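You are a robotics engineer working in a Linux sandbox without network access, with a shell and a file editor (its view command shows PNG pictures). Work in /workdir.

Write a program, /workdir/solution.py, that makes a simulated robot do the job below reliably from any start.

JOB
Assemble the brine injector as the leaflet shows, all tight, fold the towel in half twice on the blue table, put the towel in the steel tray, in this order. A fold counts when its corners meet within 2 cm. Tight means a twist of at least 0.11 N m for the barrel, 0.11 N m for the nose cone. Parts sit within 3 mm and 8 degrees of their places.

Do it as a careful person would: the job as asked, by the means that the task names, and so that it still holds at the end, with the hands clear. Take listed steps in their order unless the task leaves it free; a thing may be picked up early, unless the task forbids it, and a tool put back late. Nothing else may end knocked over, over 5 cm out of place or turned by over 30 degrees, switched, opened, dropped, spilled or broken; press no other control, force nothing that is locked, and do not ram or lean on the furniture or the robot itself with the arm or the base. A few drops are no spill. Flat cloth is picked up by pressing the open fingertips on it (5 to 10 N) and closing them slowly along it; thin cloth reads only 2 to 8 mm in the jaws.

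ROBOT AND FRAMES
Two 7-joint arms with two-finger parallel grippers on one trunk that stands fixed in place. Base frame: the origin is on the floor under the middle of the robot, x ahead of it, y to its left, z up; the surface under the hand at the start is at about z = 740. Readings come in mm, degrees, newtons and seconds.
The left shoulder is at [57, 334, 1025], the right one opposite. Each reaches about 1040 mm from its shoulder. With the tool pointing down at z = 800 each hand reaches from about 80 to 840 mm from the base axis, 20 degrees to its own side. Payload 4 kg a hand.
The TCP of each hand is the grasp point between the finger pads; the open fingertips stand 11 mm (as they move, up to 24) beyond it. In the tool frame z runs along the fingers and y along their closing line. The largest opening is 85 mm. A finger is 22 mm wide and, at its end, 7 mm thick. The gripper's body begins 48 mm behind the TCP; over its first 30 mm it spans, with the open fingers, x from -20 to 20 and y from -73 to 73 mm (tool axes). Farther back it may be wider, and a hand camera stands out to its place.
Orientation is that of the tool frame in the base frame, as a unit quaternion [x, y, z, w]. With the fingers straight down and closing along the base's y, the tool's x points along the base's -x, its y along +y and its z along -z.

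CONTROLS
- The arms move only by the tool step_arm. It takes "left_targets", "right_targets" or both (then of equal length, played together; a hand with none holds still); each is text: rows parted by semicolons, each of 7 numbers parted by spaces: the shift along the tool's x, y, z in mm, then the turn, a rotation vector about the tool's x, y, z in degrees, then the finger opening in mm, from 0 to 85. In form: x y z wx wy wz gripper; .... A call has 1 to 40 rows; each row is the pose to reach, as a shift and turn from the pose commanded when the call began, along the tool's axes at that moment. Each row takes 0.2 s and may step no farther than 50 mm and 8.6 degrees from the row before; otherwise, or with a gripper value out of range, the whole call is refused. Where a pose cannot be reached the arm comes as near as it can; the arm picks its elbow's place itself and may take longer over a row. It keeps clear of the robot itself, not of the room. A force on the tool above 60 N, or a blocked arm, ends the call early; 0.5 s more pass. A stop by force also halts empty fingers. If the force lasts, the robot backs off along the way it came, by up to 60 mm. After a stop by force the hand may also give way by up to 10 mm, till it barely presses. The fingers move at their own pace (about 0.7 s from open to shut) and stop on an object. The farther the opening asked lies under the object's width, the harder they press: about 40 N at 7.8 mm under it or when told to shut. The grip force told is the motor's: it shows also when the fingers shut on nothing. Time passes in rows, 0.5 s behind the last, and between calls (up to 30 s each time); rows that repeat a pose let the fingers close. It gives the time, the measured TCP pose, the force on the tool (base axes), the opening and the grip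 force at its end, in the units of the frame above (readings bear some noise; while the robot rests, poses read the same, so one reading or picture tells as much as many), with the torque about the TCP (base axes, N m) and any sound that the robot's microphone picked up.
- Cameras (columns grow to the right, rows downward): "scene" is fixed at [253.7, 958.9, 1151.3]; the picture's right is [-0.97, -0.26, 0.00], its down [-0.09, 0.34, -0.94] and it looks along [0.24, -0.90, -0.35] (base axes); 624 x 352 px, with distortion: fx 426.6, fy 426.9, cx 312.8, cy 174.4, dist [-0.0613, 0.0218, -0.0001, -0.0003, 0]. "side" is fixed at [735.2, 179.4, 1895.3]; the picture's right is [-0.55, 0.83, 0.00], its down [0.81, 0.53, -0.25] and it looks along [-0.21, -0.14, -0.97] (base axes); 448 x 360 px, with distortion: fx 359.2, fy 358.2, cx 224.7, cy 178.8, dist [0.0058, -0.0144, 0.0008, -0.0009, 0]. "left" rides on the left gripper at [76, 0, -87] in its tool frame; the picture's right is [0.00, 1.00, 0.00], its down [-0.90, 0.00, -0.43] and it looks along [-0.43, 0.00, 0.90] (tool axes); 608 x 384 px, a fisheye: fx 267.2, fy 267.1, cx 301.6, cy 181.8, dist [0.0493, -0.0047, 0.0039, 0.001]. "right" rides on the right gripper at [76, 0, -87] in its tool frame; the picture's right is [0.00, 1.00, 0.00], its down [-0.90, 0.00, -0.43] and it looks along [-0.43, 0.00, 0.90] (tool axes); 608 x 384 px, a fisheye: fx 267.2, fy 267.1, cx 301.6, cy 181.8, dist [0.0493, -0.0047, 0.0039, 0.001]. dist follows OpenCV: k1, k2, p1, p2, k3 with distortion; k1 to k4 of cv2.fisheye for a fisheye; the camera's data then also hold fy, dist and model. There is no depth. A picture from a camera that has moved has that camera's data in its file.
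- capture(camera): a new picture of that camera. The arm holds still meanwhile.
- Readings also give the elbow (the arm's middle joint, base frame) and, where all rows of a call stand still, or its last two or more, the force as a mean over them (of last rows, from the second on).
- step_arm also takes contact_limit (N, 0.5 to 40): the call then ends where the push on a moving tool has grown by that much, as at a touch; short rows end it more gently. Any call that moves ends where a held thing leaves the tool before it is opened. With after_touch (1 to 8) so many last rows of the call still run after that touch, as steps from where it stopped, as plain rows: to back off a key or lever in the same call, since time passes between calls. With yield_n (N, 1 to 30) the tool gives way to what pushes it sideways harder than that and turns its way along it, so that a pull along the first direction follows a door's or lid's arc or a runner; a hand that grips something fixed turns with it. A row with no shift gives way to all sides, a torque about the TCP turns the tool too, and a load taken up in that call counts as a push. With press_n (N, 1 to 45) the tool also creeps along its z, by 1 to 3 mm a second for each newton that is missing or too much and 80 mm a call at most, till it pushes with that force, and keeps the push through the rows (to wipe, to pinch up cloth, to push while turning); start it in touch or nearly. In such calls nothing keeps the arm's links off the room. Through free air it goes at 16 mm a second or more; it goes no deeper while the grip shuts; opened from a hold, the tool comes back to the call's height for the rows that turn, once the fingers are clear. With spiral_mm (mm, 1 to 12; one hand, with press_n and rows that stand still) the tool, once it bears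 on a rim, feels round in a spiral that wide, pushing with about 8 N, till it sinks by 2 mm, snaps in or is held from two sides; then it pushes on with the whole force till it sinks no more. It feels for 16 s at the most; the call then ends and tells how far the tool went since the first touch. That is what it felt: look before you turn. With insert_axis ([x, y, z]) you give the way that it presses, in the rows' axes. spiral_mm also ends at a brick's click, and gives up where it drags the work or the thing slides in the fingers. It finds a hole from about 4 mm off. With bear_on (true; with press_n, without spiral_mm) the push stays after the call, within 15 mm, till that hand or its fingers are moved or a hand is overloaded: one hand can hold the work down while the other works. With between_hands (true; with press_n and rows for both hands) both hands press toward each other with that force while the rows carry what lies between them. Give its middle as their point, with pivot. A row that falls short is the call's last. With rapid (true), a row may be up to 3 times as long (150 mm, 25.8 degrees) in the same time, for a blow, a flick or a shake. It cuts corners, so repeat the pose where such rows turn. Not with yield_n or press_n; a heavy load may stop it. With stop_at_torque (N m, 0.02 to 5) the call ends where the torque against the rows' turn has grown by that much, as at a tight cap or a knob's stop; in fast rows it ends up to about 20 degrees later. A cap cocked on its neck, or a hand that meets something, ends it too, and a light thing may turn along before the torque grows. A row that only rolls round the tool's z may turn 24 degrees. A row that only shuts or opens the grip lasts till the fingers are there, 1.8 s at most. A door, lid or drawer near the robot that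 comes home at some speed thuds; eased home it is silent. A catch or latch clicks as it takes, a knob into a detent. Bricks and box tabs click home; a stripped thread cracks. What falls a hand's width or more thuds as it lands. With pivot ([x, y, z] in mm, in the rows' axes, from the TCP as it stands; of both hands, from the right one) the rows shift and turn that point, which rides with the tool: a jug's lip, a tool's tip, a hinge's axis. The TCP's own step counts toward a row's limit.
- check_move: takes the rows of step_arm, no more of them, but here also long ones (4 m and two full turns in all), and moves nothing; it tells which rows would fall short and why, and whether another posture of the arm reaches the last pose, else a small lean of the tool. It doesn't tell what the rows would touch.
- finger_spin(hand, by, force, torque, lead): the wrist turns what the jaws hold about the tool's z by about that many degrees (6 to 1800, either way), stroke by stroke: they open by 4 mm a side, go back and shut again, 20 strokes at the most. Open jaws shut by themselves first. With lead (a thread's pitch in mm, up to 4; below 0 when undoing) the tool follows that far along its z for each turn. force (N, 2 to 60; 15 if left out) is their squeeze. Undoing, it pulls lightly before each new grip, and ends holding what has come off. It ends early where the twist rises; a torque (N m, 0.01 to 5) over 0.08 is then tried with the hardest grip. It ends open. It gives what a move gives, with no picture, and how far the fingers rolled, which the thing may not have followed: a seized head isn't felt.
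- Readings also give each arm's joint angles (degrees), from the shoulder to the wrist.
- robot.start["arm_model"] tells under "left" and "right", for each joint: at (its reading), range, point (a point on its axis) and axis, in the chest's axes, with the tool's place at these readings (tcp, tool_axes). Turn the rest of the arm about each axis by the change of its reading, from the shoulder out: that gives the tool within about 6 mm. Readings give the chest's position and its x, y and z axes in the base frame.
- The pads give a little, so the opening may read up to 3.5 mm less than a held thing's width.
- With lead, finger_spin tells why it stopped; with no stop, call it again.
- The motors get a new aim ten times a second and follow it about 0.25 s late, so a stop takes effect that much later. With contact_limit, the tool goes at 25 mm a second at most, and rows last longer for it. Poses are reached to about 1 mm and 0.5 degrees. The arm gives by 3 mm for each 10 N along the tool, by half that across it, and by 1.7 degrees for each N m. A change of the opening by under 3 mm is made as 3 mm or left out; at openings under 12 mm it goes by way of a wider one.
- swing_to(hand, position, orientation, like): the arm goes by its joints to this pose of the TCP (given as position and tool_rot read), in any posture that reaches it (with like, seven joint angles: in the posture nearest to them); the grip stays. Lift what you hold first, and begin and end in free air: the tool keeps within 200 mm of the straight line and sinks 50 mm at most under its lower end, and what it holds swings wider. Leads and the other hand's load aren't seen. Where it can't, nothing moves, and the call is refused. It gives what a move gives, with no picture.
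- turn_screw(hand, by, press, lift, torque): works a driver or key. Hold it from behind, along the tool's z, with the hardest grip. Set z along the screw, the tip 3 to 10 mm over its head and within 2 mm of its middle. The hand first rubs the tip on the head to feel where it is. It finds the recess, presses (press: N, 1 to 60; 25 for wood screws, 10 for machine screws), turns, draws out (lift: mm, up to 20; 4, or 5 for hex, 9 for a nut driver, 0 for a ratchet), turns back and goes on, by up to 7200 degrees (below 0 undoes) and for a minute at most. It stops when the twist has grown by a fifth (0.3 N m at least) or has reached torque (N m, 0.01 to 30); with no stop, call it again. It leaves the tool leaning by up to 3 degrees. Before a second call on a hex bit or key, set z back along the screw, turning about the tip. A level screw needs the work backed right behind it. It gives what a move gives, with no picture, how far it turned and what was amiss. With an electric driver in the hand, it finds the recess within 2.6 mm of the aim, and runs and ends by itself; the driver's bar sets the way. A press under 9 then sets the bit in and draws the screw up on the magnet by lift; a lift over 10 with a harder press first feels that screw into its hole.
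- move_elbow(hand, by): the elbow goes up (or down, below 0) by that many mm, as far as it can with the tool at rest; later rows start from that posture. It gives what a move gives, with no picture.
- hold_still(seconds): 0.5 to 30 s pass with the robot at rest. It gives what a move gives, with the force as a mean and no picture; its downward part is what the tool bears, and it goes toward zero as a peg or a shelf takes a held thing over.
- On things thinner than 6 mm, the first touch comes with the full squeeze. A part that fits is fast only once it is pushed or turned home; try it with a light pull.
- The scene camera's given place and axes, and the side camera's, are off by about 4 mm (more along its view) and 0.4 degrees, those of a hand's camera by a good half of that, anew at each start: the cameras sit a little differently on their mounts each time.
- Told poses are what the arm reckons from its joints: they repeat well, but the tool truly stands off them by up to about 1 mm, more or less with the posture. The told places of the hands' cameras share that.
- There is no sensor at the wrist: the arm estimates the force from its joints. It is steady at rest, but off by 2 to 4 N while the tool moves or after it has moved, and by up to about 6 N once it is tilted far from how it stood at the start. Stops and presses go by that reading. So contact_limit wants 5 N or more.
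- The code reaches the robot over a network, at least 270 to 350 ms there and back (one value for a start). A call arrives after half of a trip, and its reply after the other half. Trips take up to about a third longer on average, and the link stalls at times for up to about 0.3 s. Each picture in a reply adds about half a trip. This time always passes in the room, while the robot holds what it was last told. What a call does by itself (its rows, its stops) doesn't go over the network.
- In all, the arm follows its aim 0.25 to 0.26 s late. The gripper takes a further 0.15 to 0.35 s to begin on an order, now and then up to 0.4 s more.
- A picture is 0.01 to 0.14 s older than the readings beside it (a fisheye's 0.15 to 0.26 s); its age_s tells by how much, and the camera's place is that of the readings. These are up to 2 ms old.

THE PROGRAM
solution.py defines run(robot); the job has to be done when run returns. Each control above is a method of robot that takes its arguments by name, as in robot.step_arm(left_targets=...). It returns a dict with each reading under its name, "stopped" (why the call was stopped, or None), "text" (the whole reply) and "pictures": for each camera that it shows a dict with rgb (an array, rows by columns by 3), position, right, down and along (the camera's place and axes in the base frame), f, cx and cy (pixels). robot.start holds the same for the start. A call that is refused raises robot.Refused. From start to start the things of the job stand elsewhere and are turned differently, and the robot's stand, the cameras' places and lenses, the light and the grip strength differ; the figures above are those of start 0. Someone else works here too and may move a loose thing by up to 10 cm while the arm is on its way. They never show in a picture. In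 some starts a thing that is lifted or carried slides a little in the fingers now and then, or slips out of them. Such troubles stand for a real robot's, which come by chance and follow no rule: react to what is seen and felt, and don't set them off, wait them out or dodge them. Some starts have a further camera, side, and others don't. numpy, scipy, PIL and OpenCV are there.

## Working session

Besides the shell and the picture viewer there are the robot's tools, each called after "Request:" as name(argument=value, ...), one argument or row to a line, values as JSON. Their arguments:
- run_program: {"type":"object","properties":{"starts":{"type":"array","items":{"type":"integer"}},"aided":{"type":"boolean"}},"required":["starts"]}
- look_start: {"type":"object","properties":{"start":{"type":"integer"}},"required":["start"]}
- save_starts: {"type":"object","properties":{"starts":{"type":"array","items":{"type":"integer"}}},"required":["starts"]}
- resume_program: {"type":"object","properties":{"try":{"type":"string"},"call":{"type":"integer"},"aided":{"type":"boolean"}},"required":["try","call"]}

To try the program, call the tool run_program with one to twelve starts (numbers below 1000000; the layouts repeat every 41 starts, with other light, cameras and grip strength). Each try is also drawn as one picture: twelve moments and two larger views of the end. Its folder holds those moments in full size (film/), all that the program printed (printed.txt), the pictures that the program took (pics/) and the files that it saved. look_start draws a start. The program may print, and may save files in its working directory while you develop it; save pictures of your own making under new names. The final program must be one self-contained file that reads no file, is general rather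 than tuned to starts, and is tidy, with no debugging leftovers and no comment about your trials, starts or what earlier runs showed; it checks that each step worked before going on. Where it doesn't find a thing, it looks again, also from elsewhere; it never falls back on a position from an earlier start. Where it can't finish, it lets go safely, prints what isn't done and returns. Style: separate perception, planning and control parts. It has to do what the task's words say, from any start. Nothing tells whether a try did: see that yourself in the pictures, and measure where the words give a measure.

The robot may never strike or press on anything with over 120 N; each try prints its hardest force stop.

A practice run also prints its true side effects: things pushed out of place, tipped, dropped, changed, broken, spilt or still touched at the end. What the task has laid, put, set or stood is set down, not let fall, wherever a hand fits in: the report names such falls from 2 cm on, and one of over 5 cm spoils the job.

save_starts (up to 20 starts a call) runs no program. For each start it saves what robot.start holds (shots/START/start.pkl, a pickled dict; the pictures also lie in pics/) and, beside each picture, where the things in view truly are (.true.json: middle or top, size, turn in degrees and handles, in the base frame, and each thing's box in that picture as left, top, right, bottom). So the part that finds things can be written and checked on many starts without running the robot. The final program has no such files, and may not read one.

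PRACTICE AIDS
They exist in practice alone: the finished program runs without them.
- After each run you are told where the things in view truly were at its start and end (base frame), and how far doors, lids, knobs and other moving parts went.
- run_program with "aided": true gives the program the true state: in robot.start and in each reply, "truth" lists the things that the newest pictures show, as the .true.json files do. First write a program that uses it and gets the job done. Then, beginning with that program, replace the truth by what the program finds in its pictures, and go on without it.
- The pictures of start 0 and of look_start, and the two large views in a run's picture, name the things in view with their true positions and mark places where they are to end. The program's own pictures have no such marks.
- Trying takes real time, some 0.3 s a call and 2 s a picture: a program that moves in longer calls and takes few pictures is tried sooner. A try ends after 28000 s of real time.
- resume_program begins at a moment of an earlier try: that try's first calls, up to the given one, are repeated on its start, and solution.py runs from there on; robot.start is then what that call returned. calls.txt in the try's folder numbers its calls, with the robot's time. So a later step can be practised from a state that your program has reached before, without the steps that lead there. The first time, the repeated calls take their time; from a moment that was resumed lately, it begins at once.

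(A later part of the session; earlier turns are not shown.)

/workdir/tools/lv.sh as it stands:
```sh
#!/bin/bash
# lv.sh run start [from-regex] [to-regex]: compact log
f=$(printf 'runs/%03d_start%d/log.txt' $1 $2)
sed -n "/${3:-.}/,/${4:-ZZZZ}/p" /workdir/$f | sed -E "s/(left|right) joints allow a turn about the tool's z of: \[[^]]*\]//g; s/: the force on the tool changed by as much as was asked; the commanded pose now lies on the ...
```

```bash
cd /workdir; grep -h "^SEATED" runs/01[5-9]_start*/log.txt /dev/null -H | sed -E 's/runs\///; s/\/log.txt:SEATED//' | grep -vE "plunger|collar|spring|cap" | awk '{print}' | sed -E 's/ +/ /g' | cut -c1-150 | sort -k2,3 | awk '{k=$2; print}' | grep -E "needle|nozzle|piston" | head -120; grep -n "def plan_press" -A22 src/h_plan2.py
```

```text
019_start16 needle [580.8 269.7 167. ] rise -0.1 sup 0.56 truth [580.0, 270.0, 938.0] t0 y127 z[907.0, 969.0]
019_start35 needle [629.7 221.6 166.6] rise -0.8 sup 0.02 truth [630.0, 222.0, 1027.0] t0 y-78 z[996.0, 1058.0]
019_start0 needle [630.5 171. 167.3] rise 0.1 sup 0.57 truth [630.0, 170.0, 938.0] t0 y8 z[907.0, 969.0]
019_start23 needle [630.5 221.3 167.4] rise -0.2 sup 0.60 truth [630.0, 221.0, 938.0] t0 y29 z[907.0, 969.0]
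019_start28 needle [679.3 319.2 166.8] rise -0.0 sup 0.52 truth [680.0, 319.0, 938.0] t0 y53 z[907.0, 969.0]
019_start6 needle [679.5 219.8 167.3] rise 0.3 sup 0.64 truth [680.0, 220.0, 938.0] t0 y-172 z[907.0, 969.0]
015_start26 needle [679.8 272.2 167.1] rise 0.0 sup 0.61 truth [680.0, 271.0, 938.0] t0 y-173 z[907.0, 969.0]
019_start29 needle [729.5 169.8 166.7] rise 0.5 sup 0.73 truth [730.0, 169.0, 938.0] t0 y-20 z[907.0, 969.0]
019_start0 needle guard [631.2 170.8 183.3] rise 2.3 sup 0.95 truth [630.0, 170.0, 950.0] t0 y-160 z[923.0, 976.0]
019_start16 needle guard [581. 270.1 183.1] rise 2.4 sup 0.84 truth [580.0, 270.0, 950.0] t0 y-162 z[923.0, 976.0]
019_start23 needle guard [630.8 221.1 183.4] rise 3.0 sup 0.88 truth [630.0, 220.0, 950.0] t0 y-144 z[923.0, 976.0]
019_start28 needle guard [679.7 319.7 182.6] rise 2.2 sup 0.93 truth [680.0, 319.0, 950.0] t0 y-164 z[923.0, 976.0]
019_start29 needle guard [729.2 169.7 181.4] rise -0.5 sup 0.86 truth [730.0, 169.0, 950.0] t0 y79 z[923.0, 976.0]
019_start35 needle guard [629.7 221.5 181.2] rise -0.1 sup 0.01 truth [600.0, 256.0, 758.0] t90 y-11 z[749.0, 768.0]
019_start35 needle guard [629.7 221.5 181.2] rise -0.1 sup 0.01 truth [600.0, 256.0, 758.0] t90 y-11 z[749.0, 768.0]
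019_start6 needle guard [680. 220.2 182.4] rise 1.8 sup 0.95 truth [680.0, 219.0, 950.0] t0 y-161 z[923.0, 976.0]
015_start39 piston [579.5 219.5 118.3] rise -0.3 sup 0.94 truth [580.0, 220.0, 868.0] t0 y-110 z[859.0, 878.0]
019_start16 piston [579.8 269.5 117.8] rise -0.1 sup 0.76 truth [580.0, 270.0, 868.0] t0 y-98 z[859.0, 878.0]
015_start14 piston [581.1 170. 119.6] rise 2.5 sup 0.95 truth [580.0, 170.0, 868.0] t0 y126 z[859.0, 878.0]
019_start23 piston [629.5 220.5 117.8] rise 0.9 sup 0.82 truth [630.0, 220.0, 868.0] t0 y90 z[859.0, 878.0]
019_start35 piston [630. 221.4 118.4] rise -1.5 sup 0.98 truth [630.0, 220.0, 868.0] t0 y89 z[859.0, 878.0]
019_start0 piston [630.5 171. 119.2] rise 1.4 sup 0.95 truth [630.0, 170.0, 868.0] t0 y152 z[859.0, 878.0]
015_start26 piston [679. 272.2 118.3] rise -0.5 sup 0.95 truth [680.0, 270.0, 868.0] t0 y51 z[859.0, 878.0]
019_start6 piston [679.2 220.3 118.2] rise -1.9 sup 0.96 truth [680.0, 220.0, 868.0] t0 y-20 z[859.0, 878.0]
019_start28 piston [679.5 319.7 119.4] rise 1.8 sup 0.96 truth [680.0, 319.0, 868.0] t0 y-148 z[859.0, 878.0]
019_start29 piston [730.6 171.6 119. ] rise -1.4 sup 0.88 truth [730.0, 170.0, 868.0] t0 y-89 z[859.0, 878.0]
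019_start0 wide nozzle [579. 171.5 12.9] rise 0.9 sup 0.68 truth [579.0, 171.0, 773.0] t5 y-161 z[752.0, 794.0]
019_start16 wide nozzle [528.4 268.8 12. ] rise 0.0 sup 0.80 truth [529.0, 270.0, 772.0] t3 y-133 z[752.0, 793.0]
019_start23 wide nozzle [577.4 220.9 12.1] rise 0.1 sup 0.67 truth [576.0, 220.0, 773.0] t6 y-166 z[752.0, 793.0]
019_start28 wide nozzle [627.9 319.6 12.4] rise 0.4 sup 0.80 truth [629.0, 319.0, 773.0] t3 y147 z[752.0, 793.0]
019_start29 wide nozzle [677.1 171.8 12.5] rise 0.5 sup 0.72 truth [679.0, 170.0, 773.0] t5 y-174 z[752.0, 793.0]
019_start6 wide nozzle [626.5 221.1 12.5] rise 0.5 sup 0.81 truth [628.0, 220.0, 773.0] t1 y133 z[753.0, 793.0]
215:def plan_press(planner, arm, part, pose):
216-    """The access to a part that is to be pressed home from above, or None."""
217-    accesses, _ = plan_transfer(presses_of(part), [Station(planner, arm, part, likenesses(part, pose), 55 + 30 * (part is NEEDLE))])
218-    return accesses and accesses[0]
219-
220-
221-def plan_spin(planner, arm, part, pose):
222-    """The access from straight above to a part on its thread, or None. Leaning as it rises spares the arm's reach."""
223-    hold = min((hold for hold in holds_of(part) if hold.slant == (0, 0) and abs(hold.tool.p[0]) < 1), key=lambda hold: hold.cost)
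224-    lean = 7 * unit(np.cross(Z, arm.kinematics.shoulder - pose.p))
225-    accesses = [Access(hold, spun, hold.width + 16, 10, 0, lean=lean) for spun in likenesses(part, pose, False)]
226-    for access in accesses:
227-        access.joints, access.cost = planner.posture(arm, [access.tool, access.back, access.over])
228-    return min((access for access in accesses if access.joints is not None), key=lambda access: access.cost, default=None)
229-
230-
231-def free_spot(things, part):
232-    """A place on the table with room round it and in easy reach."""
233-    spots = things["stand"].pose @ lattice(range(-260, 61, 15), range(-230, 331, 15), [8])
234-    others = [body for name, body in things.items() if name not in ("table", "table top", part.name)]
235-    room = gaps(np.pad(spots, ((0, 0), (0, 1))), others, 150) - part.shape.extent
236-    rim = (TABLE_TOP.vertices.max(0) - np.abs(things["table top"].pose.inverse() @ spots))[:, :2].min(1) - part.shape.extent
237-    cost = 12 * shortfall(room, 65) + 12 * shortfall(rim, 55) + np.linalg.norm((spots - vec(490, 280, 0))[:, :2] / (90, 200), axis=1)
```

```bash
cd /workdir; for f in runs/01[6-9]_start*/log.txt; do grep -E "^=====|PRESS DOWN|PRESSED|^PRINT At|^PRINT The" $f | awk -v f=$f '/=====/{p=$0; next} {print f, p, "|", $0}' | sed -E 's/runs\///; s/\/log.txt//; s/===== //' | grep -vE "PRESSED clicks 1 \[" ; done | cut -c1-190
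```

```text
018_start22  | PRINT At the towel: step_arm was refused: the controller broke the call off; the robot may have moved
018_start22  | PRINT At the towel: step_arm was refused: the controller broke the call off; the robot may have moved
018_start22  | PRINT At the towel: step_arm was refused: the controller broke the call off; the robot may have moved
018_start38  | PRINT At the towel: step_arm was refused: the controller broke the call off; the robot may have moved
018_start48  | PRINT At the towel: step_arm was refused: the controller broke the call off; the robot may have moved
018_start63  | PRINT At the towel: step_arm was refused: the controller broke the call off; the robot may have moved
018_start63  | PRINT At the towel: step_arm was refused: the controller broke the call off; the robot may have moved
018_start7  | PRINT At the towel: step_arm was refused: the controller broke the call off; the robot may have moved
018_start7  | PRINT At the towel: step_arm was refused: the controller broke the call off; the robot may have moved
018_start79  | PRINT At the towel: step_arm was refused: the controller broke the call off; the robot may have moved
018_start79  | PRINT At the towel: step_arm was refused: the controller broke the call off; the robot may have moved
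019_start23 barrel seat t=358 | PRINT At the barrel: the thread of the barrel does not take
019_start29 wide nozzle aside t=44 | PRINT At the wide nozzle: no hand can get at the wide nozzle
019_start29 barrel seat t=555 | PRINT At the barrel: the thread of the barrel does not take
019_start35 needle seat t=736 | PRESSED clicks 0 [632.  220.8 161.3]
019_start35 needle seat t=736 | PRESS DOWN
019_start35 needle seat t=736 | PRESSED clicks 1 None
019_start35 needle guard seat t=801 | PRESSED clicks 0 [629.3 221.4 161.1]
019_start35 needle guard seat t=801 | PRESS DOWN
019_start35 needle guard seat t=801 | PRESSED clicks 0 None
019_start35 needle guard seat t=801 | PRINT At the needle guard: the needle guard is not on its seat
019_start35 needle guard seat t=801 | PRINT At the needle guard: the hand got no hold of the needle guard
019_start35 needle guard seat t=801 | PRINT At the needle guard: an arm was stopped on its way: stopped in row 3 (left hand): the held thing left the tool; the commanded pose is now the meas
019_start35 needle guard seat t=801 | PRINT At the needle guard: the hand got no hold of the needle guard
019_start35 needle guard seat t=801 | PRINT At the needle guard: no hand can get at the needle guard
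019_start35 needle guard seat t=801 | PRINT At the needle guard: the hand got no hold of the needle guard
019_start35 needle guard seat t=801 | PRINT At the needle guard: no hand can get at the needle guard
019_start35 needle guard seat t=801 | PRINT At the needle guard: the hand got no hold of the needle guard
019_start35 needle guard seat t=801 | PRINT At the needle guard: the hand got no hold of the needle guard
019_start35 needle guard seat t=801 | PRINT At the needle guard: no hand can get at the needle guard
019_start35 needle guard seat t=801 | PRINT At the needle guard: the hand got no hold of the needle guard
019_start35 needle guard seat t=801 | PRINT At the needle guard: the hand got no hold of the needle guard
019_start40  | PRINT At the towel: an arm was stopped on its way: stopped in row 8 (left hand): the force on the tool passed its limit at 60 N (the readings are from after the stop) (hand on
019_start6 winged cap seat t=263 | PRINT At the winged cap: the hand got no hold of the winged cap
```

```bash
cd /workdir; grep -n "def presses_of" -A16 src/h_plan*.py; grep -h "^SEATED" runs/01[5-9]_start*/log.txt /dev/null -H | sed -E 's/runs\///; s/\/log.txt:SEATED//' | grep -E "barrel|cone" | sed -E 's/ +/ /g' | cut -c1-110; cat src/i_control.py
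```

```text
src/h_plan2.py:87:def presses_of(part):
src/h_plan2.py-88-    """The lowest edge of the shut fingers on a part's top. The needle goes between them, and they bear on its hub."""
src/h_plan2.py-89-    width, top = (7.0, 19.5) if part is NEEDLE else (0.0, part.shape.height)
src/h_plan2.py-90-    slants = [(down(0, tilt), tilt) for tilt in (0, 12, -12, 24, -24, 35, -35, 55, -55)]
src/h_plan2.py-91-    return [Hold(Pose(top * Z - R @ vec(-11 * np.sign(R[2, 0]), 0, fingertip(width)), R), width, (0, tilt), 45, abs(tilt) / 12)
src/h_plan2.py-92-            for R, tilt in slants]
src/h_plan2.py-93-
src/h_plan2.py-94-
src/h_plan2.py-95-def likenesses(part, pose, either_way=True):
src/h_plan2.py-96-    """The poses in which a part looks the same; the first has its y level."""
src/h_plan2.py-97-    if part.wings:
src/h_plan2.py-98-        return [pose @ Pose(np.zeros(3), turn(Z, spin)) for spin in (0, 180)]
src/h_plan2.py-99-    poses = [pose] + [upended(part, pose)] * (part.either_way_up and either_way and not part.ends_known)
src/h_plan2.py-100-    return [one @ Pose(np.zeros(3), turn(Z, bearing(one.R[2]) + spin)) for one in poses for spin in range(0, 360, 15)]
src/h_plan2.py-101-
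src/h_plan2.py-102-
src/h_plan2.py-103-class Station:
015_start26 barrel [679.9 271.8 75.7] rise -1.2 sup 0.79 truth [680.0, 270.0, 856.0] t0 y-106 z[816.0, 896.0]
015_start26 nose cone [679.5 272.7 143.9] rise 0.4 sup 0.71 truth [680.0, 271.0, 900.0] t0 y118 z[884.0, 916.0
019_start0 barrel [631.1 172.6 75.7] rise -2.1 sup 0.71 truth [630.0, 171.0, 856.0] t0 y-171 z[816.0, 896.0]
019_start0 nose cone [630.3 172. 144.2] rise 0.2 sup 0.78 truth [630.0, 170.0, 900.0] t0 y-133 z[884.0, 916.0]
019_start16 barrel [580.8 269.9 76.3] rise -0.3 sup 0.73 truth [580.0, 270.0, 856.0] t0 y-143 z[816.0, 896.0]
019_start16 nose cone [580.9 269.9 143.9] rise -0.3 sup 0.87 truth [580.0, 270.0, 900.0] t0 y-13 z[884.0, 916.
019_start23 barrel [630. 220.2 77.5] rise 1.2 sup 0.67 truth [630.0, 220.0, 856.0] t0 y-79 z[816.0, 896.0]
019_start23 nose cone [630.1 220.9 144.3] rise -0.8 sup 0.92 truth [630.0, 221.0, 900.0] t0 y12 z[884.0, 916.0
019_start28 barrel [679.5 319.9 77.3] rise -0.4 sup 0.70 truth [680.0, 320.0, 856.0] t0 y-164 z[816.0, 896.0]
019_start28 nose cone [679.4 319.5 143.9] rise -0.8 sup 0.88 truth [680.0, 319.0, 900.0] t0 y44 z[884.0, 916.0
019_start29 barrel [729.6 170.9 74.9] rise -2.0 sup 0.79 truth [730.0, 169.0, 856.0] t0 y110 z[816.0, 896.0]
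019_start29 nose cone [729.4 169.9 143.4] rise 0.3 sup 0.84 truth [730.0, 169.0, 900.0] t0 y88 z[884.0, 916.0]
019_start35 barrel [629.8 221.8 75.9] rise -1.4 sup 0.75 truth [630.0, 220.0, 856.0] t0 y-154 z[816.0, 896.0]
019_start35 nose cone [629.6 221.6 144.2] rise 0.3 sup 0.90 truth [630.0, 221.0, 900.0] t0 y99 z[884.0, 916.0]
019_start6 barrel [679.6 219.6 76.4] rise -0.4 sup 0.70 truth [680.0, 219.0, 856.0] t0 y178 z[816.0, 896.0]
019_start6 nose cone [679.9 219.3 144.3] rise 0.4 sup 0.83 truth [680.0, 220.0, 900.0] t0 y76 z[884.0, 916.0]


# ---------------------------------------------------------------------------
# Control: moves and pictures
# ---------------------------------------------------------------------------

class Trouble(Exception):
    """A step did not go as planned; it may be tried again."""


class Blocked(Trouble):
    """A move was not begun, for want of a way."""


class Bump(Trouble):
    """An arm met something on its way."""


class Slip(Trouble):
    """What a hand held has left it."""


class Failure(Exception):
    """The job can't go on."""


class Rig:
    """The robot, with its two arms and what is known of the things round it."""

    def __init__(self, robot):
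        self.robot, self.reply = robot, robot.start
        self.left, self.right = self.arms = Arm(robot.start, "left"), Arm(robot.start, "right")
        self.things = {"table": TABLE}
        self.planner = Planner(self.arms, self.things)
        self.table_colours, self.clicks = {}, 0
        self.chance = np.random.default_rng(0)

    def call(self, control, goals=(), **arguments):
        """Use one of the robot's controls. Returns why it was stopped, or None."""
        try:
            self.reply = getattr(self.robot, control)(**arguments)
        except self.robot.Refused as refusal:
            raise Blocked(f"{control} was refused: {refusal}") from None
        self.clicks += bool(re.search("heard:.*(click|snap)", self.reply["text"]))
        for arm in self.arms:
            arm.read(self.reply)
            aim = goals[arm].towards(arm.pose, 0.4) if arm in goals else arm.aim
            arm.aim = arm.pose if self.reply["stopped"] or max(aim.gap(arm.pose)) > 1.2 else aim
        for arm in self.arms:
            if arm.load and (arm.width < 2 or "left the tool" in str(self.reply["stopped"])):
                arm.load = None
                raise Slip(f"the {arm.name} hand lost what it held")
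        return self.reply["stopped"]

    def view(self, arm, picture):
        view = View(picture, self.table_colours.get(arm.name))
        self.table_colours.setdefault(arm.name, view.table_colour)
        view.pose = view.pose @ arm.mount
        view.hiding = [Body(hand_shape(a.width), a.pose) for a in self.arms]
        return view

    def look(self, arm):
        return self.view(arm, self.robot.capture(camera=arm.name)["pictures"][arm.name])

    @contextlib.contextmanager
    def avoiding(self, body):
        """Keep the arms out of a room whose contents are not known yet."""
        self.things["unknown"] = body
        try:
            yield
        finally:
            del self.things["unknown"]

    @staticmethod
    def rows(arm, track):
        steps = [(arm.aim.inverse() @ pose, opening) for pose, opening in track]
        return "; ".join(" ".join(f"{value:.2f}" for value in (*step.p, *rotvec(step.R), opening)) for step, opening in steps)

    def play(self, tracks, **options):
        """Run rows of (pose, opening), given for each arm that moves. Returns why they were stopped, or None."""
        for first in range(0, len(next(iter(tracks.values()))), 40):
            targets, goals = {}, {}
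            for arm, track in tracks.items():
                targets[arm.name + "_targets"] = self.rows(arm, track[first:first + 40])
                goals[arm], arm.opening = track[first:first + 40][-1]
            stopped = self.call("step_arm", goals, **targets, **options)
            if stopped:
                return stopped
        return None

    def in_reach(self, tracks):
        targets = {arm.name + "_targets": self.rows(arm, track[::-math.ceil(len(track) / 40)][::-1]) for arm, track in tracks.items()}
        try:
            text = self.robot.check_move(**targets)["text"]
        except self.robot.Refused:
            return False
        return "every row is in reach" in text and "fall short" not in text

    def glide(self, ways, openings):
        """Run each arm through its rows of (pose, joints), if they are in reach; tells whether it was done."""
        tracks = {arm: [(pose, openings.get(arm, arm.opening) if i > len(way) - 4 else arm.opening)
                        for i, (pose, _) in enumerate(way + way[-1:])] for arm, way in ways.items()}
        if not self.in_reach(tracks):
            return False
        stopped = self.play(tracks)
        if stopped:
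            raise Bump(f"an arm was stopped on its way: {stopped}")
        return all(max(arm.pose.gap(way[-1][0])) < 5 for arm, way in ways.items())

    def follow(self, paths, step=35.0, rest=1, **options):
        """Move each arm on straight lines through the poses of its path, all in the same time."""
        paths = {arm: [arm.aim, *path] for arm, path in paths.items()}
        counts = paces(paths.values(), step, 7.5)
        return self.play({arm: [(pose, arm.opening) for pose in through(path, counts) + path[-1:] * rest]
                          for arm, path in paths.items()}, **options)

    def line(self, arm, *path, **options):
        return self.follow({arm: path}, **options)

    def feel(self, arm, goal, step=1.5, limit=6.0):
        """Move slowly towards the goal; tells whether something was touched on the way."""
        return bool(self.line(arm, goal, step=step, rest=0, contact_limit=limit)) or norm(goal.p - arm.pose.p) > 2.5

    def creep(self, arm, goal, slow=8.0):
        """The same over a longer way, only the last of it slowly."""
        return self.feel(arm, goal.shifted(slow * unit(arm.pose.p - goal.p)), 5, 8) or self.feel(arm, goal)

    def set_opening(self, arm, opening, pace=85.0):
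        count = max(1, math.ceil(abs(opening - arm.width) / pace))
        self.play({arm: [(arm.aim, value) for value in np.linspace(min(arm.width, 85), opening, count + 1)[1:]]})

    def travel(self, arm, goal, opening):
        """Go through free air to a (pose, joints), round whatever is known to stand in the way; tells whether it was done."""
        for detour in (0, 0, 1, 2.5):
            stops, before = self.planner.route(arm, *goal, detour), arm.pose
            if stops is None:
                return False
            rows = self.planner.rows_for(arm, stops)
            if rows and self.glide({arm: rows}, {arm: opening}):
                return True
            if arm.pose is before and self.swing(arm, stops):
                if abs(opening - arm.opening) > 2:
                    self.set_opening(arm, opening)
                return True
        return False

    def swing(self, arm, stops):
        """Go by the joints through these stops; tells whether the robot took them all."""
        for pose, joints in stops:
            try:
                if max(arm.pose.gap(pose)) > 0.3 and self.call(
                        "swing_to", {arm: pose}, hand=arm.name, position=pose.p.tolist(), like=joints.tolist(),
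                        orientation=Rotation.from_matrix(pose.R).as_quat().tolist()):
                    raise Bump(f"the {arm.name} arm was stopped on its way: {self.reply['stopped']}")
            except Blocked:
                return False
        return True

    def travel_both(self, goals, openings):
        """Take both arms to their (pose, joints), at once or in an order that leaves each a way; tells whether it was done."""
        rows = self.planner.rows_for_both(goals)
        if rows and self.glide(rows, openings):
            return True

        def leeway(arm):
            return apart(arm.bulk(*zip(goals[arm]), 85), self.other(arm).claimed()[None])[0]

        for first, second in itertools.permutations(sorted(self.arms, key=leeway, reverse=True)):
            with first.imagined(*goals[first]):
                possible = self.planner.route(second, *goals[second])
            if possible and all(self.travel(arm, goals[arm], openings.get(arm, arm.opening)) for arm in (first, second)):
                return True
        return False

    def other(self, arm):
        return self.right if arm is self.left else self.left

    def choices(self, arm, poses, costs=0.0):
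        """The cheapest few of these poses as (pose, joints), wherever the other arm is now."""
        return Planner([arm], self.things).choices(arm, poses, costs)

    def lead(self, arm, goals, opening, places, ahead=(), stay=False):
        """Take an arm to the first of these (pose, joints) that it gets to, and the other to one of its places.

        The places, poses with their costs, keep clear of the stops ahead too. With stay it moves only if it has to."""
        other = self.other(arm)
        for goal in goals:
            with arm.imagined(*goal, ahead):
                free = stay and apart(arm.claimed()[None], other.claimed()[None])[0] > 25
            if free and self.travel(arm, goal, opening):
                return
            with arm.imagined(*goal, ahead):
                spots = self.planner.choices(other, *places, 25)
            if any(self.travel_both({arm: goal, other: spot}, {arm: opening}) for spot in spots):
                return
        raise Blocked(f"the {arm.name} arm has no way to where it is needed")

    def aside(self, arm, spot):
        """Places for an idle arm, out of the way to a spot and out of its picture."""
        side, yaw = arm.kinematics.outward, bearing(-arm.pose.R[:, 0] + arm.pose.R[:, 2])
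        places = lattice((-90, -170, -260), (350, 420, 500), (1060, 1110), range(-90, 91, 30))
        x, y = np.clip(spot[0], 420, 560), side * np.clip(side * spot[1], -330, 200)
        poses = [Pose(vec(x + dx, y + side * dy, z), down(yaw + dyaw)) for dx, dy, z, dyaw in places]
        return poses, np.abs(places - places[3]).sum(1) / 150

    def let_go(self):
        """Lower whatever is still held till it bears on something, open the fingers and raise them."""
        for arm in self.arms:
            with contextlib.suppress(Trouble):
                if arm.opening == 0 and arm.width > 0.9:
                    self.feel(arm, arm.pose.shifted((TABLE_Z + 25 - arm.pose.p[2]) * Z), 4)
                    arm.load = None
                    self.set_opening(arm, min(arm.width + 12, 85), 4)
                if arm.pose.p[2] < TABLE_Z + 280:
                    drawn_back = arm.pose @ Pose(-45 * Z)
                    self.line(arm, drawn_back, drawn_back.shifted(60 * Z), step=5, contact_limit=10)
```

```bash
cd /workdir; tools/lv.sh 19 29 "PRINT assembled" | cut -c1-260 | head -90; grep -n "hand on" -B14 runs/019_start40/log.txt | sed -E 's/ +/ /g' | cut -c1-260 | head -40
```

```text
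PRINT assembled at 1227
 #422 t=1233.2 l [ 470. 249.8 1060.7] F[-0.4 -0.2 0.3] w28.1 r [ 568.1 -97.9 1101.3] F[-1.2 0.6 2.3] w85.2 rows 17 q110 
 #423 v089_right_inspect0.pkl
LOOK t=1233 folds 0 area 0.36 rect 204 212 0 weaves [(3, [2, 2], [[0.4, 0.0], [0.2, 0.0]])] own [[629, -35, 1], [728, -73, 25], [684, -155, 1], [501, -14, 3]] open 0.33 top 61.0 gaps [96, 108, 129, 132, 231, 235] 
CORNERS [(0.91, [500.0, -13.0]), (0.75, [683.0, -156.0]), (0.44, [728.0, -105.0]), (0.19, [627.0, 17.0])]
PLAN 0.3s optcost 28.8 fold [] span -180 drop 305 lean 0 - front 41 way 0 [('right', 0.3, [650.0, -165.0, 764.0], 0), ('left', 1.9, [532.0, -23.0, 766.0], 14)] nips [[650.0, -165.0], [532.0, -29.0]]
 #425 t=1238.8 l [530.5 -22.4 835.6] F[ 0.5 -1.4 0.2] w42.0 r [ 650.7 -165. 834.1] F[-0.3 1.1 1. ] w42.0 rows 10 q80 
 #427 v090_left_pre.pkl
LIKE 0.9327941964620475
 #428 t=1241.6 l [530.3 -22.8 775.3] F[ 0.9 -1.4 0.7] w42.0 r [ 650.3 -164.3 773.6] F[-0.5 1. 2.6] w42.0 rows 5 q7 
 #429 t=1252.7 l [532.1 -27.2 765.3] F[-0.5 -0.8 7.9] w4.1 r [ 651.5 -164.1 766. ] F[0.3 2.6 7.1] w2.4 {'press_n': 7} rows 17 q1 
 #430 t=1254.5 l [530.9 -22.5 801.6] F[ 1.1 -0.8 -0.8] w2.4 r [ 649.6 -165.7 800.6] F[0.3 1. 1.5] w2.4 rows 5 q5 
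DRAW 2 True [2.4, 2.4]
 #431 t=1258.3 l [ 390.7 2.4 1068.8] F[ 1.1 -2.7 1.2] w2.4 r [ 449.2 -158.8 1065.5] F[1.6 1.3 1. ] w2.4 rows 15 q38 
DRAW 3 True [2.4, 2.4]
 #432 t=1263.0 l [ 369.5 61.4 1070. ] F[ 1. -3.5 -0.1] w2.4 r [ 470.6 -217.8 1065.1] F[-0.8 3.7 0.6] w2.4 cl6 rows 19 q9 stopped in row 19 (right hand) TOUCH 
TAUT True 285
 #433 t=1267.6 l [ 308.7 82.3 1046.7] F[ 1.2 -1.6 -0.2] w2.4 r [ 309.6 -208.6 1045.5] F[-0.4 1.4 2.8] w2.4 rows 19 q26 
DRAW 3 True [2.4, 2.4]
 #434 t=1275.0 l [745.9 81.8 775.8] F[-1. -3.6 2.3] w2.4 r [ 746.5 -210.9 774.8] F[1.1 1.7 3.8] w2.4 rows 32 q77 
DRAW 5 True [2.4, 2.4]
 #435 t=1276.8 l [745.4 83.8 774.1] F[ 0. -2.2 1.1] w32.4 r [ 746.1 -212.1 774. ] F[-0.6 1.4 1.1] w32.4 rows 2 q1 
 #436 t=1278.8 l [745.8 95.7 827.1] F[-0.3 0. -3.5] w32.4 r [ 746.4 -211.1 829.4] F[-0.5 0.3 0.1] w32.4 rows 6 q6 
 #438 t=1283.3 l [ 470.8 282.6 1062.3] F[ 0.7 -0.8 0.1] w32.4 r [ 580.8 -66.1 1101.3] F[-1. 1.6 1.6] w85.2 rows 13 q62 heard: pop, thud, thud 
 #439 v091_right_inspect0.pkl
LOOK t=1283 folds 0 area 0.97 rect 291 341 0 weaves [(40, [8, 7], [[0.6, 0.8], [1.0, 0.7]])] own [[507, 111, 1], [518, -243, 1], [744, -231, 4], [797, 81, 1]] open 0.87 top 29.0 gaps [226, 291, 316, 354, 416, 427] 
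CORNERS [(0.95, [518.0, -243.0]), (0.83, [796.0, 82.0]), (0.8, [505.0, 113.0]), (0.19, [750.0, -235.0])]
PLAN 10.4s optcost 23.3 fold [] span 305 drop 247 lean 30 SPREAD front -179 way 180 [('left', 2.4, [536.0, 91.0, 766.0], 14), ('right', 0.6, [543.0, -217.0, 764.0], 0)] nips [[535.0, 85.0], [543.0, -217.0]]
 #441 t=1301.0 l [535.3 91.7 836.1] F[ 0.9 -1. -0.4] w42.5 r [ 544.1 -217.1 834.1] F[0.1 2. 0.9] w42.0 rows 12 q73 
 #443 v092_right_pre.pkl
LIKE 0.9653219185169928
 #444 t=1303.8 l [535. 91.5 775.3] F[ 0.7 -1.7 2.3] w42.5 r [ 542.9 -217.5 773.9] F[0.9 1.9 1.4] w42.0 rows 5 q8 
 #445 t=1310.7 l [536.5 87.4 764.8] F[-1.4 -0.5 7.5] w2.4 r [ 544.2 -216.7 765.7] F[0.8 1. 7.4] w2.4 {'press_n': 7} rows 17 q1 
 #446 t=1312.5 l [535. 91.9 803. ] F[ 0.3 -0.8 -1.1] w2.4 r [ 542.5 -218.3 801.8] F[0. 0.6 3.1] w2.4 rows 5 q5 
DRAW 2 True [2.4, 2.4]
 #447 t=1317.7 l [ 863.2 92.6 1044.4] F[-0.2 -0.7 0.7] w1.9 r [ 863. -218.4 1042.3] F[-1.5 1. 1.5] w2.4 rows 21 q76 
DRAW 3 True [1.9, 2.4]
 #448 t=1324.1 l [499.4 92.3 794.4] F[ 0.2 -1.8 1.6] w2.4 r [ 499. -218.7 791.9] F[-1. 2.3 0.9] w2.4 rows 28 q85 
DRAW 5 True [2.4, 2.4]
 #449 t=1326.0 l [520.4 91.9 769.2] F[-0.2 -0.7 0.7] w2.4 r [ 519.9 -218.2 767.8] F[-1.1 0. 3.4] w2.4 rows 5 q4 
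DRAW 8 True [2.4, 2.4]
 #450 t=1329.8 l [468.4 91.2 763.8] F[ 2.3 -0.1 3.2] w42.5 r [ 467.7 -218.3 764.1] F[1.4 1.1 2.6] w41.5 {'press_n': 5} rows 15 q10 
 #451 t=1331.9 l [467.3 104.4 814.8] F[-0.3 -0.2 -2.4] w42.0 r [ 467.5 -217.7 818.6] F[-1.1 1.4 0.3] w41.5 rows 6 q8 
 #453 t=1336.3 l [ 471.1 283.3 1060.2] F[-0.2 -1. 0. ] w42.0 r [ 533.8 -66.8 1100.6] F[-1.1 2.2 0.8] w85.2 rows 13 q75 
 #454 v093_right_inspect0.pkl
LOOK t=1336 folds 0 area 1.04 rect 293 357 0 weaves [(55, [8, 7], [[0.8, 0.8], [0.8, 1.0]])] own [[434, 120, 1], [437, -235, 1], [724, -233, 3], [704, 103, 37]] open 0.97 top 41.0 gaps [272, 287, 338, 355, 432, 456] 
CORNERS [(0.88, [726.0, -233.0]), (0.82, [437.0, -235.0]), (0.77, [716.0, 104.0]), (0.19, [439.0, 125.0])]
PLAN 0.9s optcost -23.5 fold [290. 175.] span 252 drop 159 lean 30 - front 90 way 90 [('right', 1.2, [697.0, -62.0, 766.0], 14), ('left', 1.6, [444.0, -62.0, 766.0], 14)] nips [[702.0, -62.0], [450.0, -62.0]]
 #456 t=1342.4 l [444.3 -61.7 835.8] F[0.3 0.3 0.5] w42.0 r [695.9 -61.4 835.7] F[-0.7 -0.6 1. ] w42.0 rows 13 q42 
 #458 v094_left_pre.pkl
LIKE 0.9167757120675294
 #459 t=1345.3 l [444. -60.8 775.5] F[-1.2 0.1 0.8] w42.0 r [696.4 -61.7 775.4] F[-1.6 1. 2.5] w42.0 rows 5 q6 
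 #460 t=1352.3 l [448.1 -61.8 765.8] F[-0.3 1. 6.7] w0.0 r [700.2 -60.3 766.8] F[-1.4 1.2 8. ] w2.4 {'press_n': 7} rows 17 q1 
 #461 t=1353.8 l [444.2 -60.6 793.2] F[ 0.4 0.2 -0.6] w0.0 r [696.1 -62.8 791.6] F[-0.3 -0.3 1.3] w1.9 rows 5 q2 stopped in row 4 (left hand): the held thing left the tool; the commanded pose is now the measured one 
DRAW 2 False [1.9, 0.0]
 #462 t=1355.2 l [447.8 -61.9 769. ] F[0. 0.9 2.2] w0.0 r [699.8 -60.2 769.2] F[-0.7 2. 1.6] w1.9 rows 3 q2 
 #463 t=1364.3 l [448.7 -62. 764.4] F[-0.2 0.4 6.1] w41.5 r [700.3 -60.3 765.4] F[-0.3 0.7 4.9] w42.0 {'press_n': 5} rows 15 q0 
 #464 t=1366.3 l [436.1 -61.8 815.6] F[-0.5 -0.6 -1. ] w41.5 r [687.2 -61.5 817.1] F[-0.9 0.9 1.5] w42.0 rows 6 q5 
 #466 t=1370.9 l [ 470.5 348.9 1059.4] F[-0.3 -1.3 1.6] w41.5 r [ 526.3 -0.3 1100.3] F[-0.2 0.1 1.8] w85.2 rows 14 q64 
 #467 v095_right_inspect0.pkl
LOOK t=1371 folds 0 area 0.99 rect 294 334 0 weaves [(55, [8, 7], [[0.6, 0.9], [0.8, 1.0]])] own [[417, 88, -2], [443, -232, 1], [730, -228, 3], [705, 101, 17]] open 0.91 top 29.0 gaps [287, 288, 321, 330, 424, 444] 
CORNERS [(0.92, [442.0, -230.0]), (0.78, [730.0, -230.0]), (0.2, [711.0, 103.0]), (0.17, [557.0, 205.0])]
PLAN 1.4s optcost -16.8 fold [290. 175.] span 252 drop 159 lean 0 - front -86 way -30 [('right', 1.5, [448.0, -79.0, 766.0], 14), ('left', 3.3, [699.0, -61.0, 766.0], 14)] nips [[454.0, -78.0], [705.0, -61.0]]
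 #469 t=1379.4 l [698.7 -61.8 836.1] F[ 0.5 -0.3 0.3] w41.5 r [447.3 -78.2 836.4] F[-1.7 0.1 1.9] w42.5 rows 22 q180 
 #471 v096_left_pre.pkl
LIKE 0.9479206031923739
 #472 t=1382.2 l [698.9 -62.1 776.6] F[0.2 0.4 1.1] w41.5 r [447.9 -78.5 775.4] F[-1.3 0.4 2.5] w42.5 rows 5 q9 
 #473 t=1393.4 l [706. -62.9 765.6] F[-0.5 0.3 10.2] w2.4 r [451.6 -76.7 767.2] F[-1.1 0.7 9.8] w5.3 {'press_n': 10} rows 17 q2 
 #474 t=1395.3 l [698. -60.4 796.8] F[-0.3 -0.3 1.6] w2.4 r [446.7 -80.1 802.2] F[-1.1 2.8 0.6] w2.4 rows 5 q7 
DRAW 2 True [2.4, 2.4]
 #475 t=1400.5 l [449.1 146.5 960.3] F[ 0.4 0.1 -0.2] w2.4 r [325.9 -70.4 960.8] F[-1.5 1.5 -0.1] w2.4 rows 21 q70 
DRAW 3 True [2.4, 2.4]
HANG own [[320, -89, 45], [328, -67, 21], [484, 173, 50], [440, 164, 38]] open 0.11 top 214.0 gaps [33, 46, 257, 280, 287, 309] 
 #477 t=1406.5 l [700.7 4. 776.1] F[-0.7 1.1 1.8] w2.4 r [ 574.3 -216.1 776.5] F[-1.9 0.1 2.2] w2.4 rows 23 q75 
DRAW 5 True [2.4, 2.4]
 #478 t=1408.9 l [700.7 4. 776.3] F[-0.7 1.1 0.9] w31.7 r [ 574.2 -216.1 776.8] F[-2. -0.1 2.1] w32.4 rows 2 q0 
 #479 t=1411.0 l [694.3 -7.1 830. ] F[ 0.3 -0.4 -0.6] w31.7 r [ 567.6 -227.9 830.1] F[0.1 2.6 0.8] w32.4 rows 6 q7 
 #481 t=1415.6 l [ 469.1 282.6 1060. ] F[ 0.4 -0.6 0.7] w31.7 r [ 533.4 -38.6 1020.6] F[-0.8 0.5 0.8] w85.2 rows 13 q95 
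 #482 v097_right_inspect1.pkl
LOOK t=1416 folds 1 area 0.60 rect 184 313 128 weaves [(21, [3, 7], [[0.4, 0.1], [0.4, 0.0]])] own [[437, -170, 1], [435, -133, 1], [603, 106, 5], [577, 89, 4]] open 0.52 top 23.0 gaps [31, 37, 263, 292, 294, 322] 
PRINT fold 1 seen False true 37 in 0.00
CORNERS [(0.82, [440.0, -172.0]), (0.71, [606.0, 108.0]), (0.49, [582.0, -240.0]), (0.16, [679.0, 105.0])]
PLAN 2.5s optcost 23.2 fold [] span 248 drop 272 lean 0 - front -28 way 0 [('right', 0.7, [509.0, -179.0, 764.0], 0), ('left', 1.0, [624.0, 38.0, 764.0], 0)] nips [[509.0, -179.0], [624.0, 38.0]]
 #484 t=1425.7 l [624.9 38. 833.8] F[0. 0. 0.6] w42.5 r [ 509.7 -177.9 834.6] F[-0.2 2.6 0.9] w42.5 rows 23 q142 
 #486 v098_left_pre.pkl
LIKE 0.9445375110311327
 #487 t=1428.4 l [624.5 38.4 774.5] F[-0.2 -0.6 1.4] w42.5 r [ 509. -178.8 773.4] F[-0.3 1.5 1.4] w42.5 rows 5 q8 
 #488 t=1439.4 l [625.6 37.5 764.8] F[-0.3 0.2 7.1] w5.5 r [ 510.2 -178.1 766.8] F[-0.5 1.3 6.1] w4.8 {'press_n': 7} rows 17 q1 
 #489 t=1441.3 l [623.3 38.2 798.6] F[ 0.3 0.3 -0.7] w3.1 r [ 508.2 -178.9 802.3] F[1. 0.7 2.2] w4.8 rows 5 q4 
DRAW 2 True [4.8, 3.1]
334-PLAN 0.5s optcost 0.8 fold [175 145] span 139 drop 110 lean 30 - front 107 way 90 [('left', 1.3, [624.0, -50.0, 764.0], 0), ('right', 1.9, [485.0, -92.0, 766.0], 14)] nips [[624.0, -50.0], [491.0, -90.0]]
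335- #254 check right hand would fall short: row 20, 21, 22, 23, 24, 25, 26 (row 20: the arm would meet the other arm; short by 4.0 mm and 7.0 degrees; no clear posture reaches the last pose from here; it does with the tool turned by [-26.0, 14.0, -5.0] degree
336- #255 swing_to t=636.2 r [551. -82.5 858.6] F[ 1. -1.7 -0.7] w80.0 q17 dq 1
337-REFUSED swing_to {'hand': 'right', 'position': [465.6360488061842, -98.19269640253391, 836.3308355015693], 'like': [2.351412686101753, 36.66639581555074, -41.9091021944642, 113.71707385629247, 53.91618644381765, 35.90457026938634, 117.08902035259007], 'ori
338- #256 check right hand would fall short: row 18, 19, 20, 21, 22, 23, 24 (row 18: the arm would meet the other arm; short by 4.0 mm and 6.0 degrees; no clear posture reaches the last pose from here; it does with the tool turned by [-26.0, 14.0, -5.0] degree
339-REFUSED swing_to {'hand': 'right', 'position': [465.6360488061842, -98.19269640253391, 836.3308355015693], 'like': [2.351412686101753, 36.66639581555074, -41.9091021944642, 113.71707385629247, 53.91618644381765, 35.90457026938634, 117.08902035259007], 'ori
340- #257 check right hand would fall short: row 18, 19, 20, 21, 22, 23, 24 (row 18: the arm would meet the other arm; short by 4.0 mm and 6.0 degrees; no clear posture reaches the last pose from here; it does with the tool turned by [-26.0, 14.0, -5.0] degree
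341-REFUSED swing_to {'hand': 'right', 'position': [465.6360488061842, -98.19269640253391, 836.3308355015693], 'like': [2.351412686101753, 36.66639581555074, -41.9091021944642, 113.71707385629247, 53.91618644381765, 35.90457026938634, 117.08902035259007], 'ori
342- #258 check right hand would fall short: row 18, 19, 20, 21, 22, 23, 24 (row 18: the arm would meet the other arm; short by 4.0 mm and 6.0 degrees; no clear posture reaches the last pose from here; it does with the tool turned by [-26.0, 14.0, -5.0] degree
343-REFUSED swing_to {'hand': 'right', 'position': [465.6360488061842, -98.19269640253391, 836.3308355015693], 'like': [2.351412686101753, 36.66639581555074, -41.9091021944642, 113.71707385629247, 53.91618644381765, 35.90457026938634, 117.08902035259007], 'ori
344- #259 check left hand would fall short: row 25, 26, 27, 28, 29, 30, 31, 32, 33, 34 (row 25: joint 6, 7 at its end (1 is at the shoulder); short by 2.0 mm and 64.0 degrees; another posture of the arm reaches the last pose)
345- #260 swing_to t=640.9 l [402.1 -39.1 853.5] F[-0.7 -0.5 1.1] w80.0 q13 dq 1
346- #261 swing_to t=648.1 l [ 416.2 101.6 1014.7] F[0.4 0.9 0. ] w80.0 q122 dq 3
347-REFUSED swing_to {'hand': 'left', 'position': [643.3388001780837, -43.59318691612968, 834.3943099088125], 'like': [29.221607941805615, 66.76465011522066, -14.399961396308669, 33.8275887603844, 14.967479241474024, 80.17747893449257, -53.68549385728926], 'or
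348: #263 step_arm t=651.2 l [591.7 -11.3 919.8] F[-1.4 -0.6 -0.2] w79.6 rows 9 q33 stops so far: 1, the hardest at 60 N stopped in row 8 (left hand): the force on the tool passed its limit at 60 N (the readings are from after the stop) (hand on the other arm)
349:PRINT At the towel: an arm was stopped on its way: stopped in row 8 (left hand): the force on the tool passed its limit at 60 N (the readings are from after the stop) (hand on the other arm); the commanded pose is now the measured one
```

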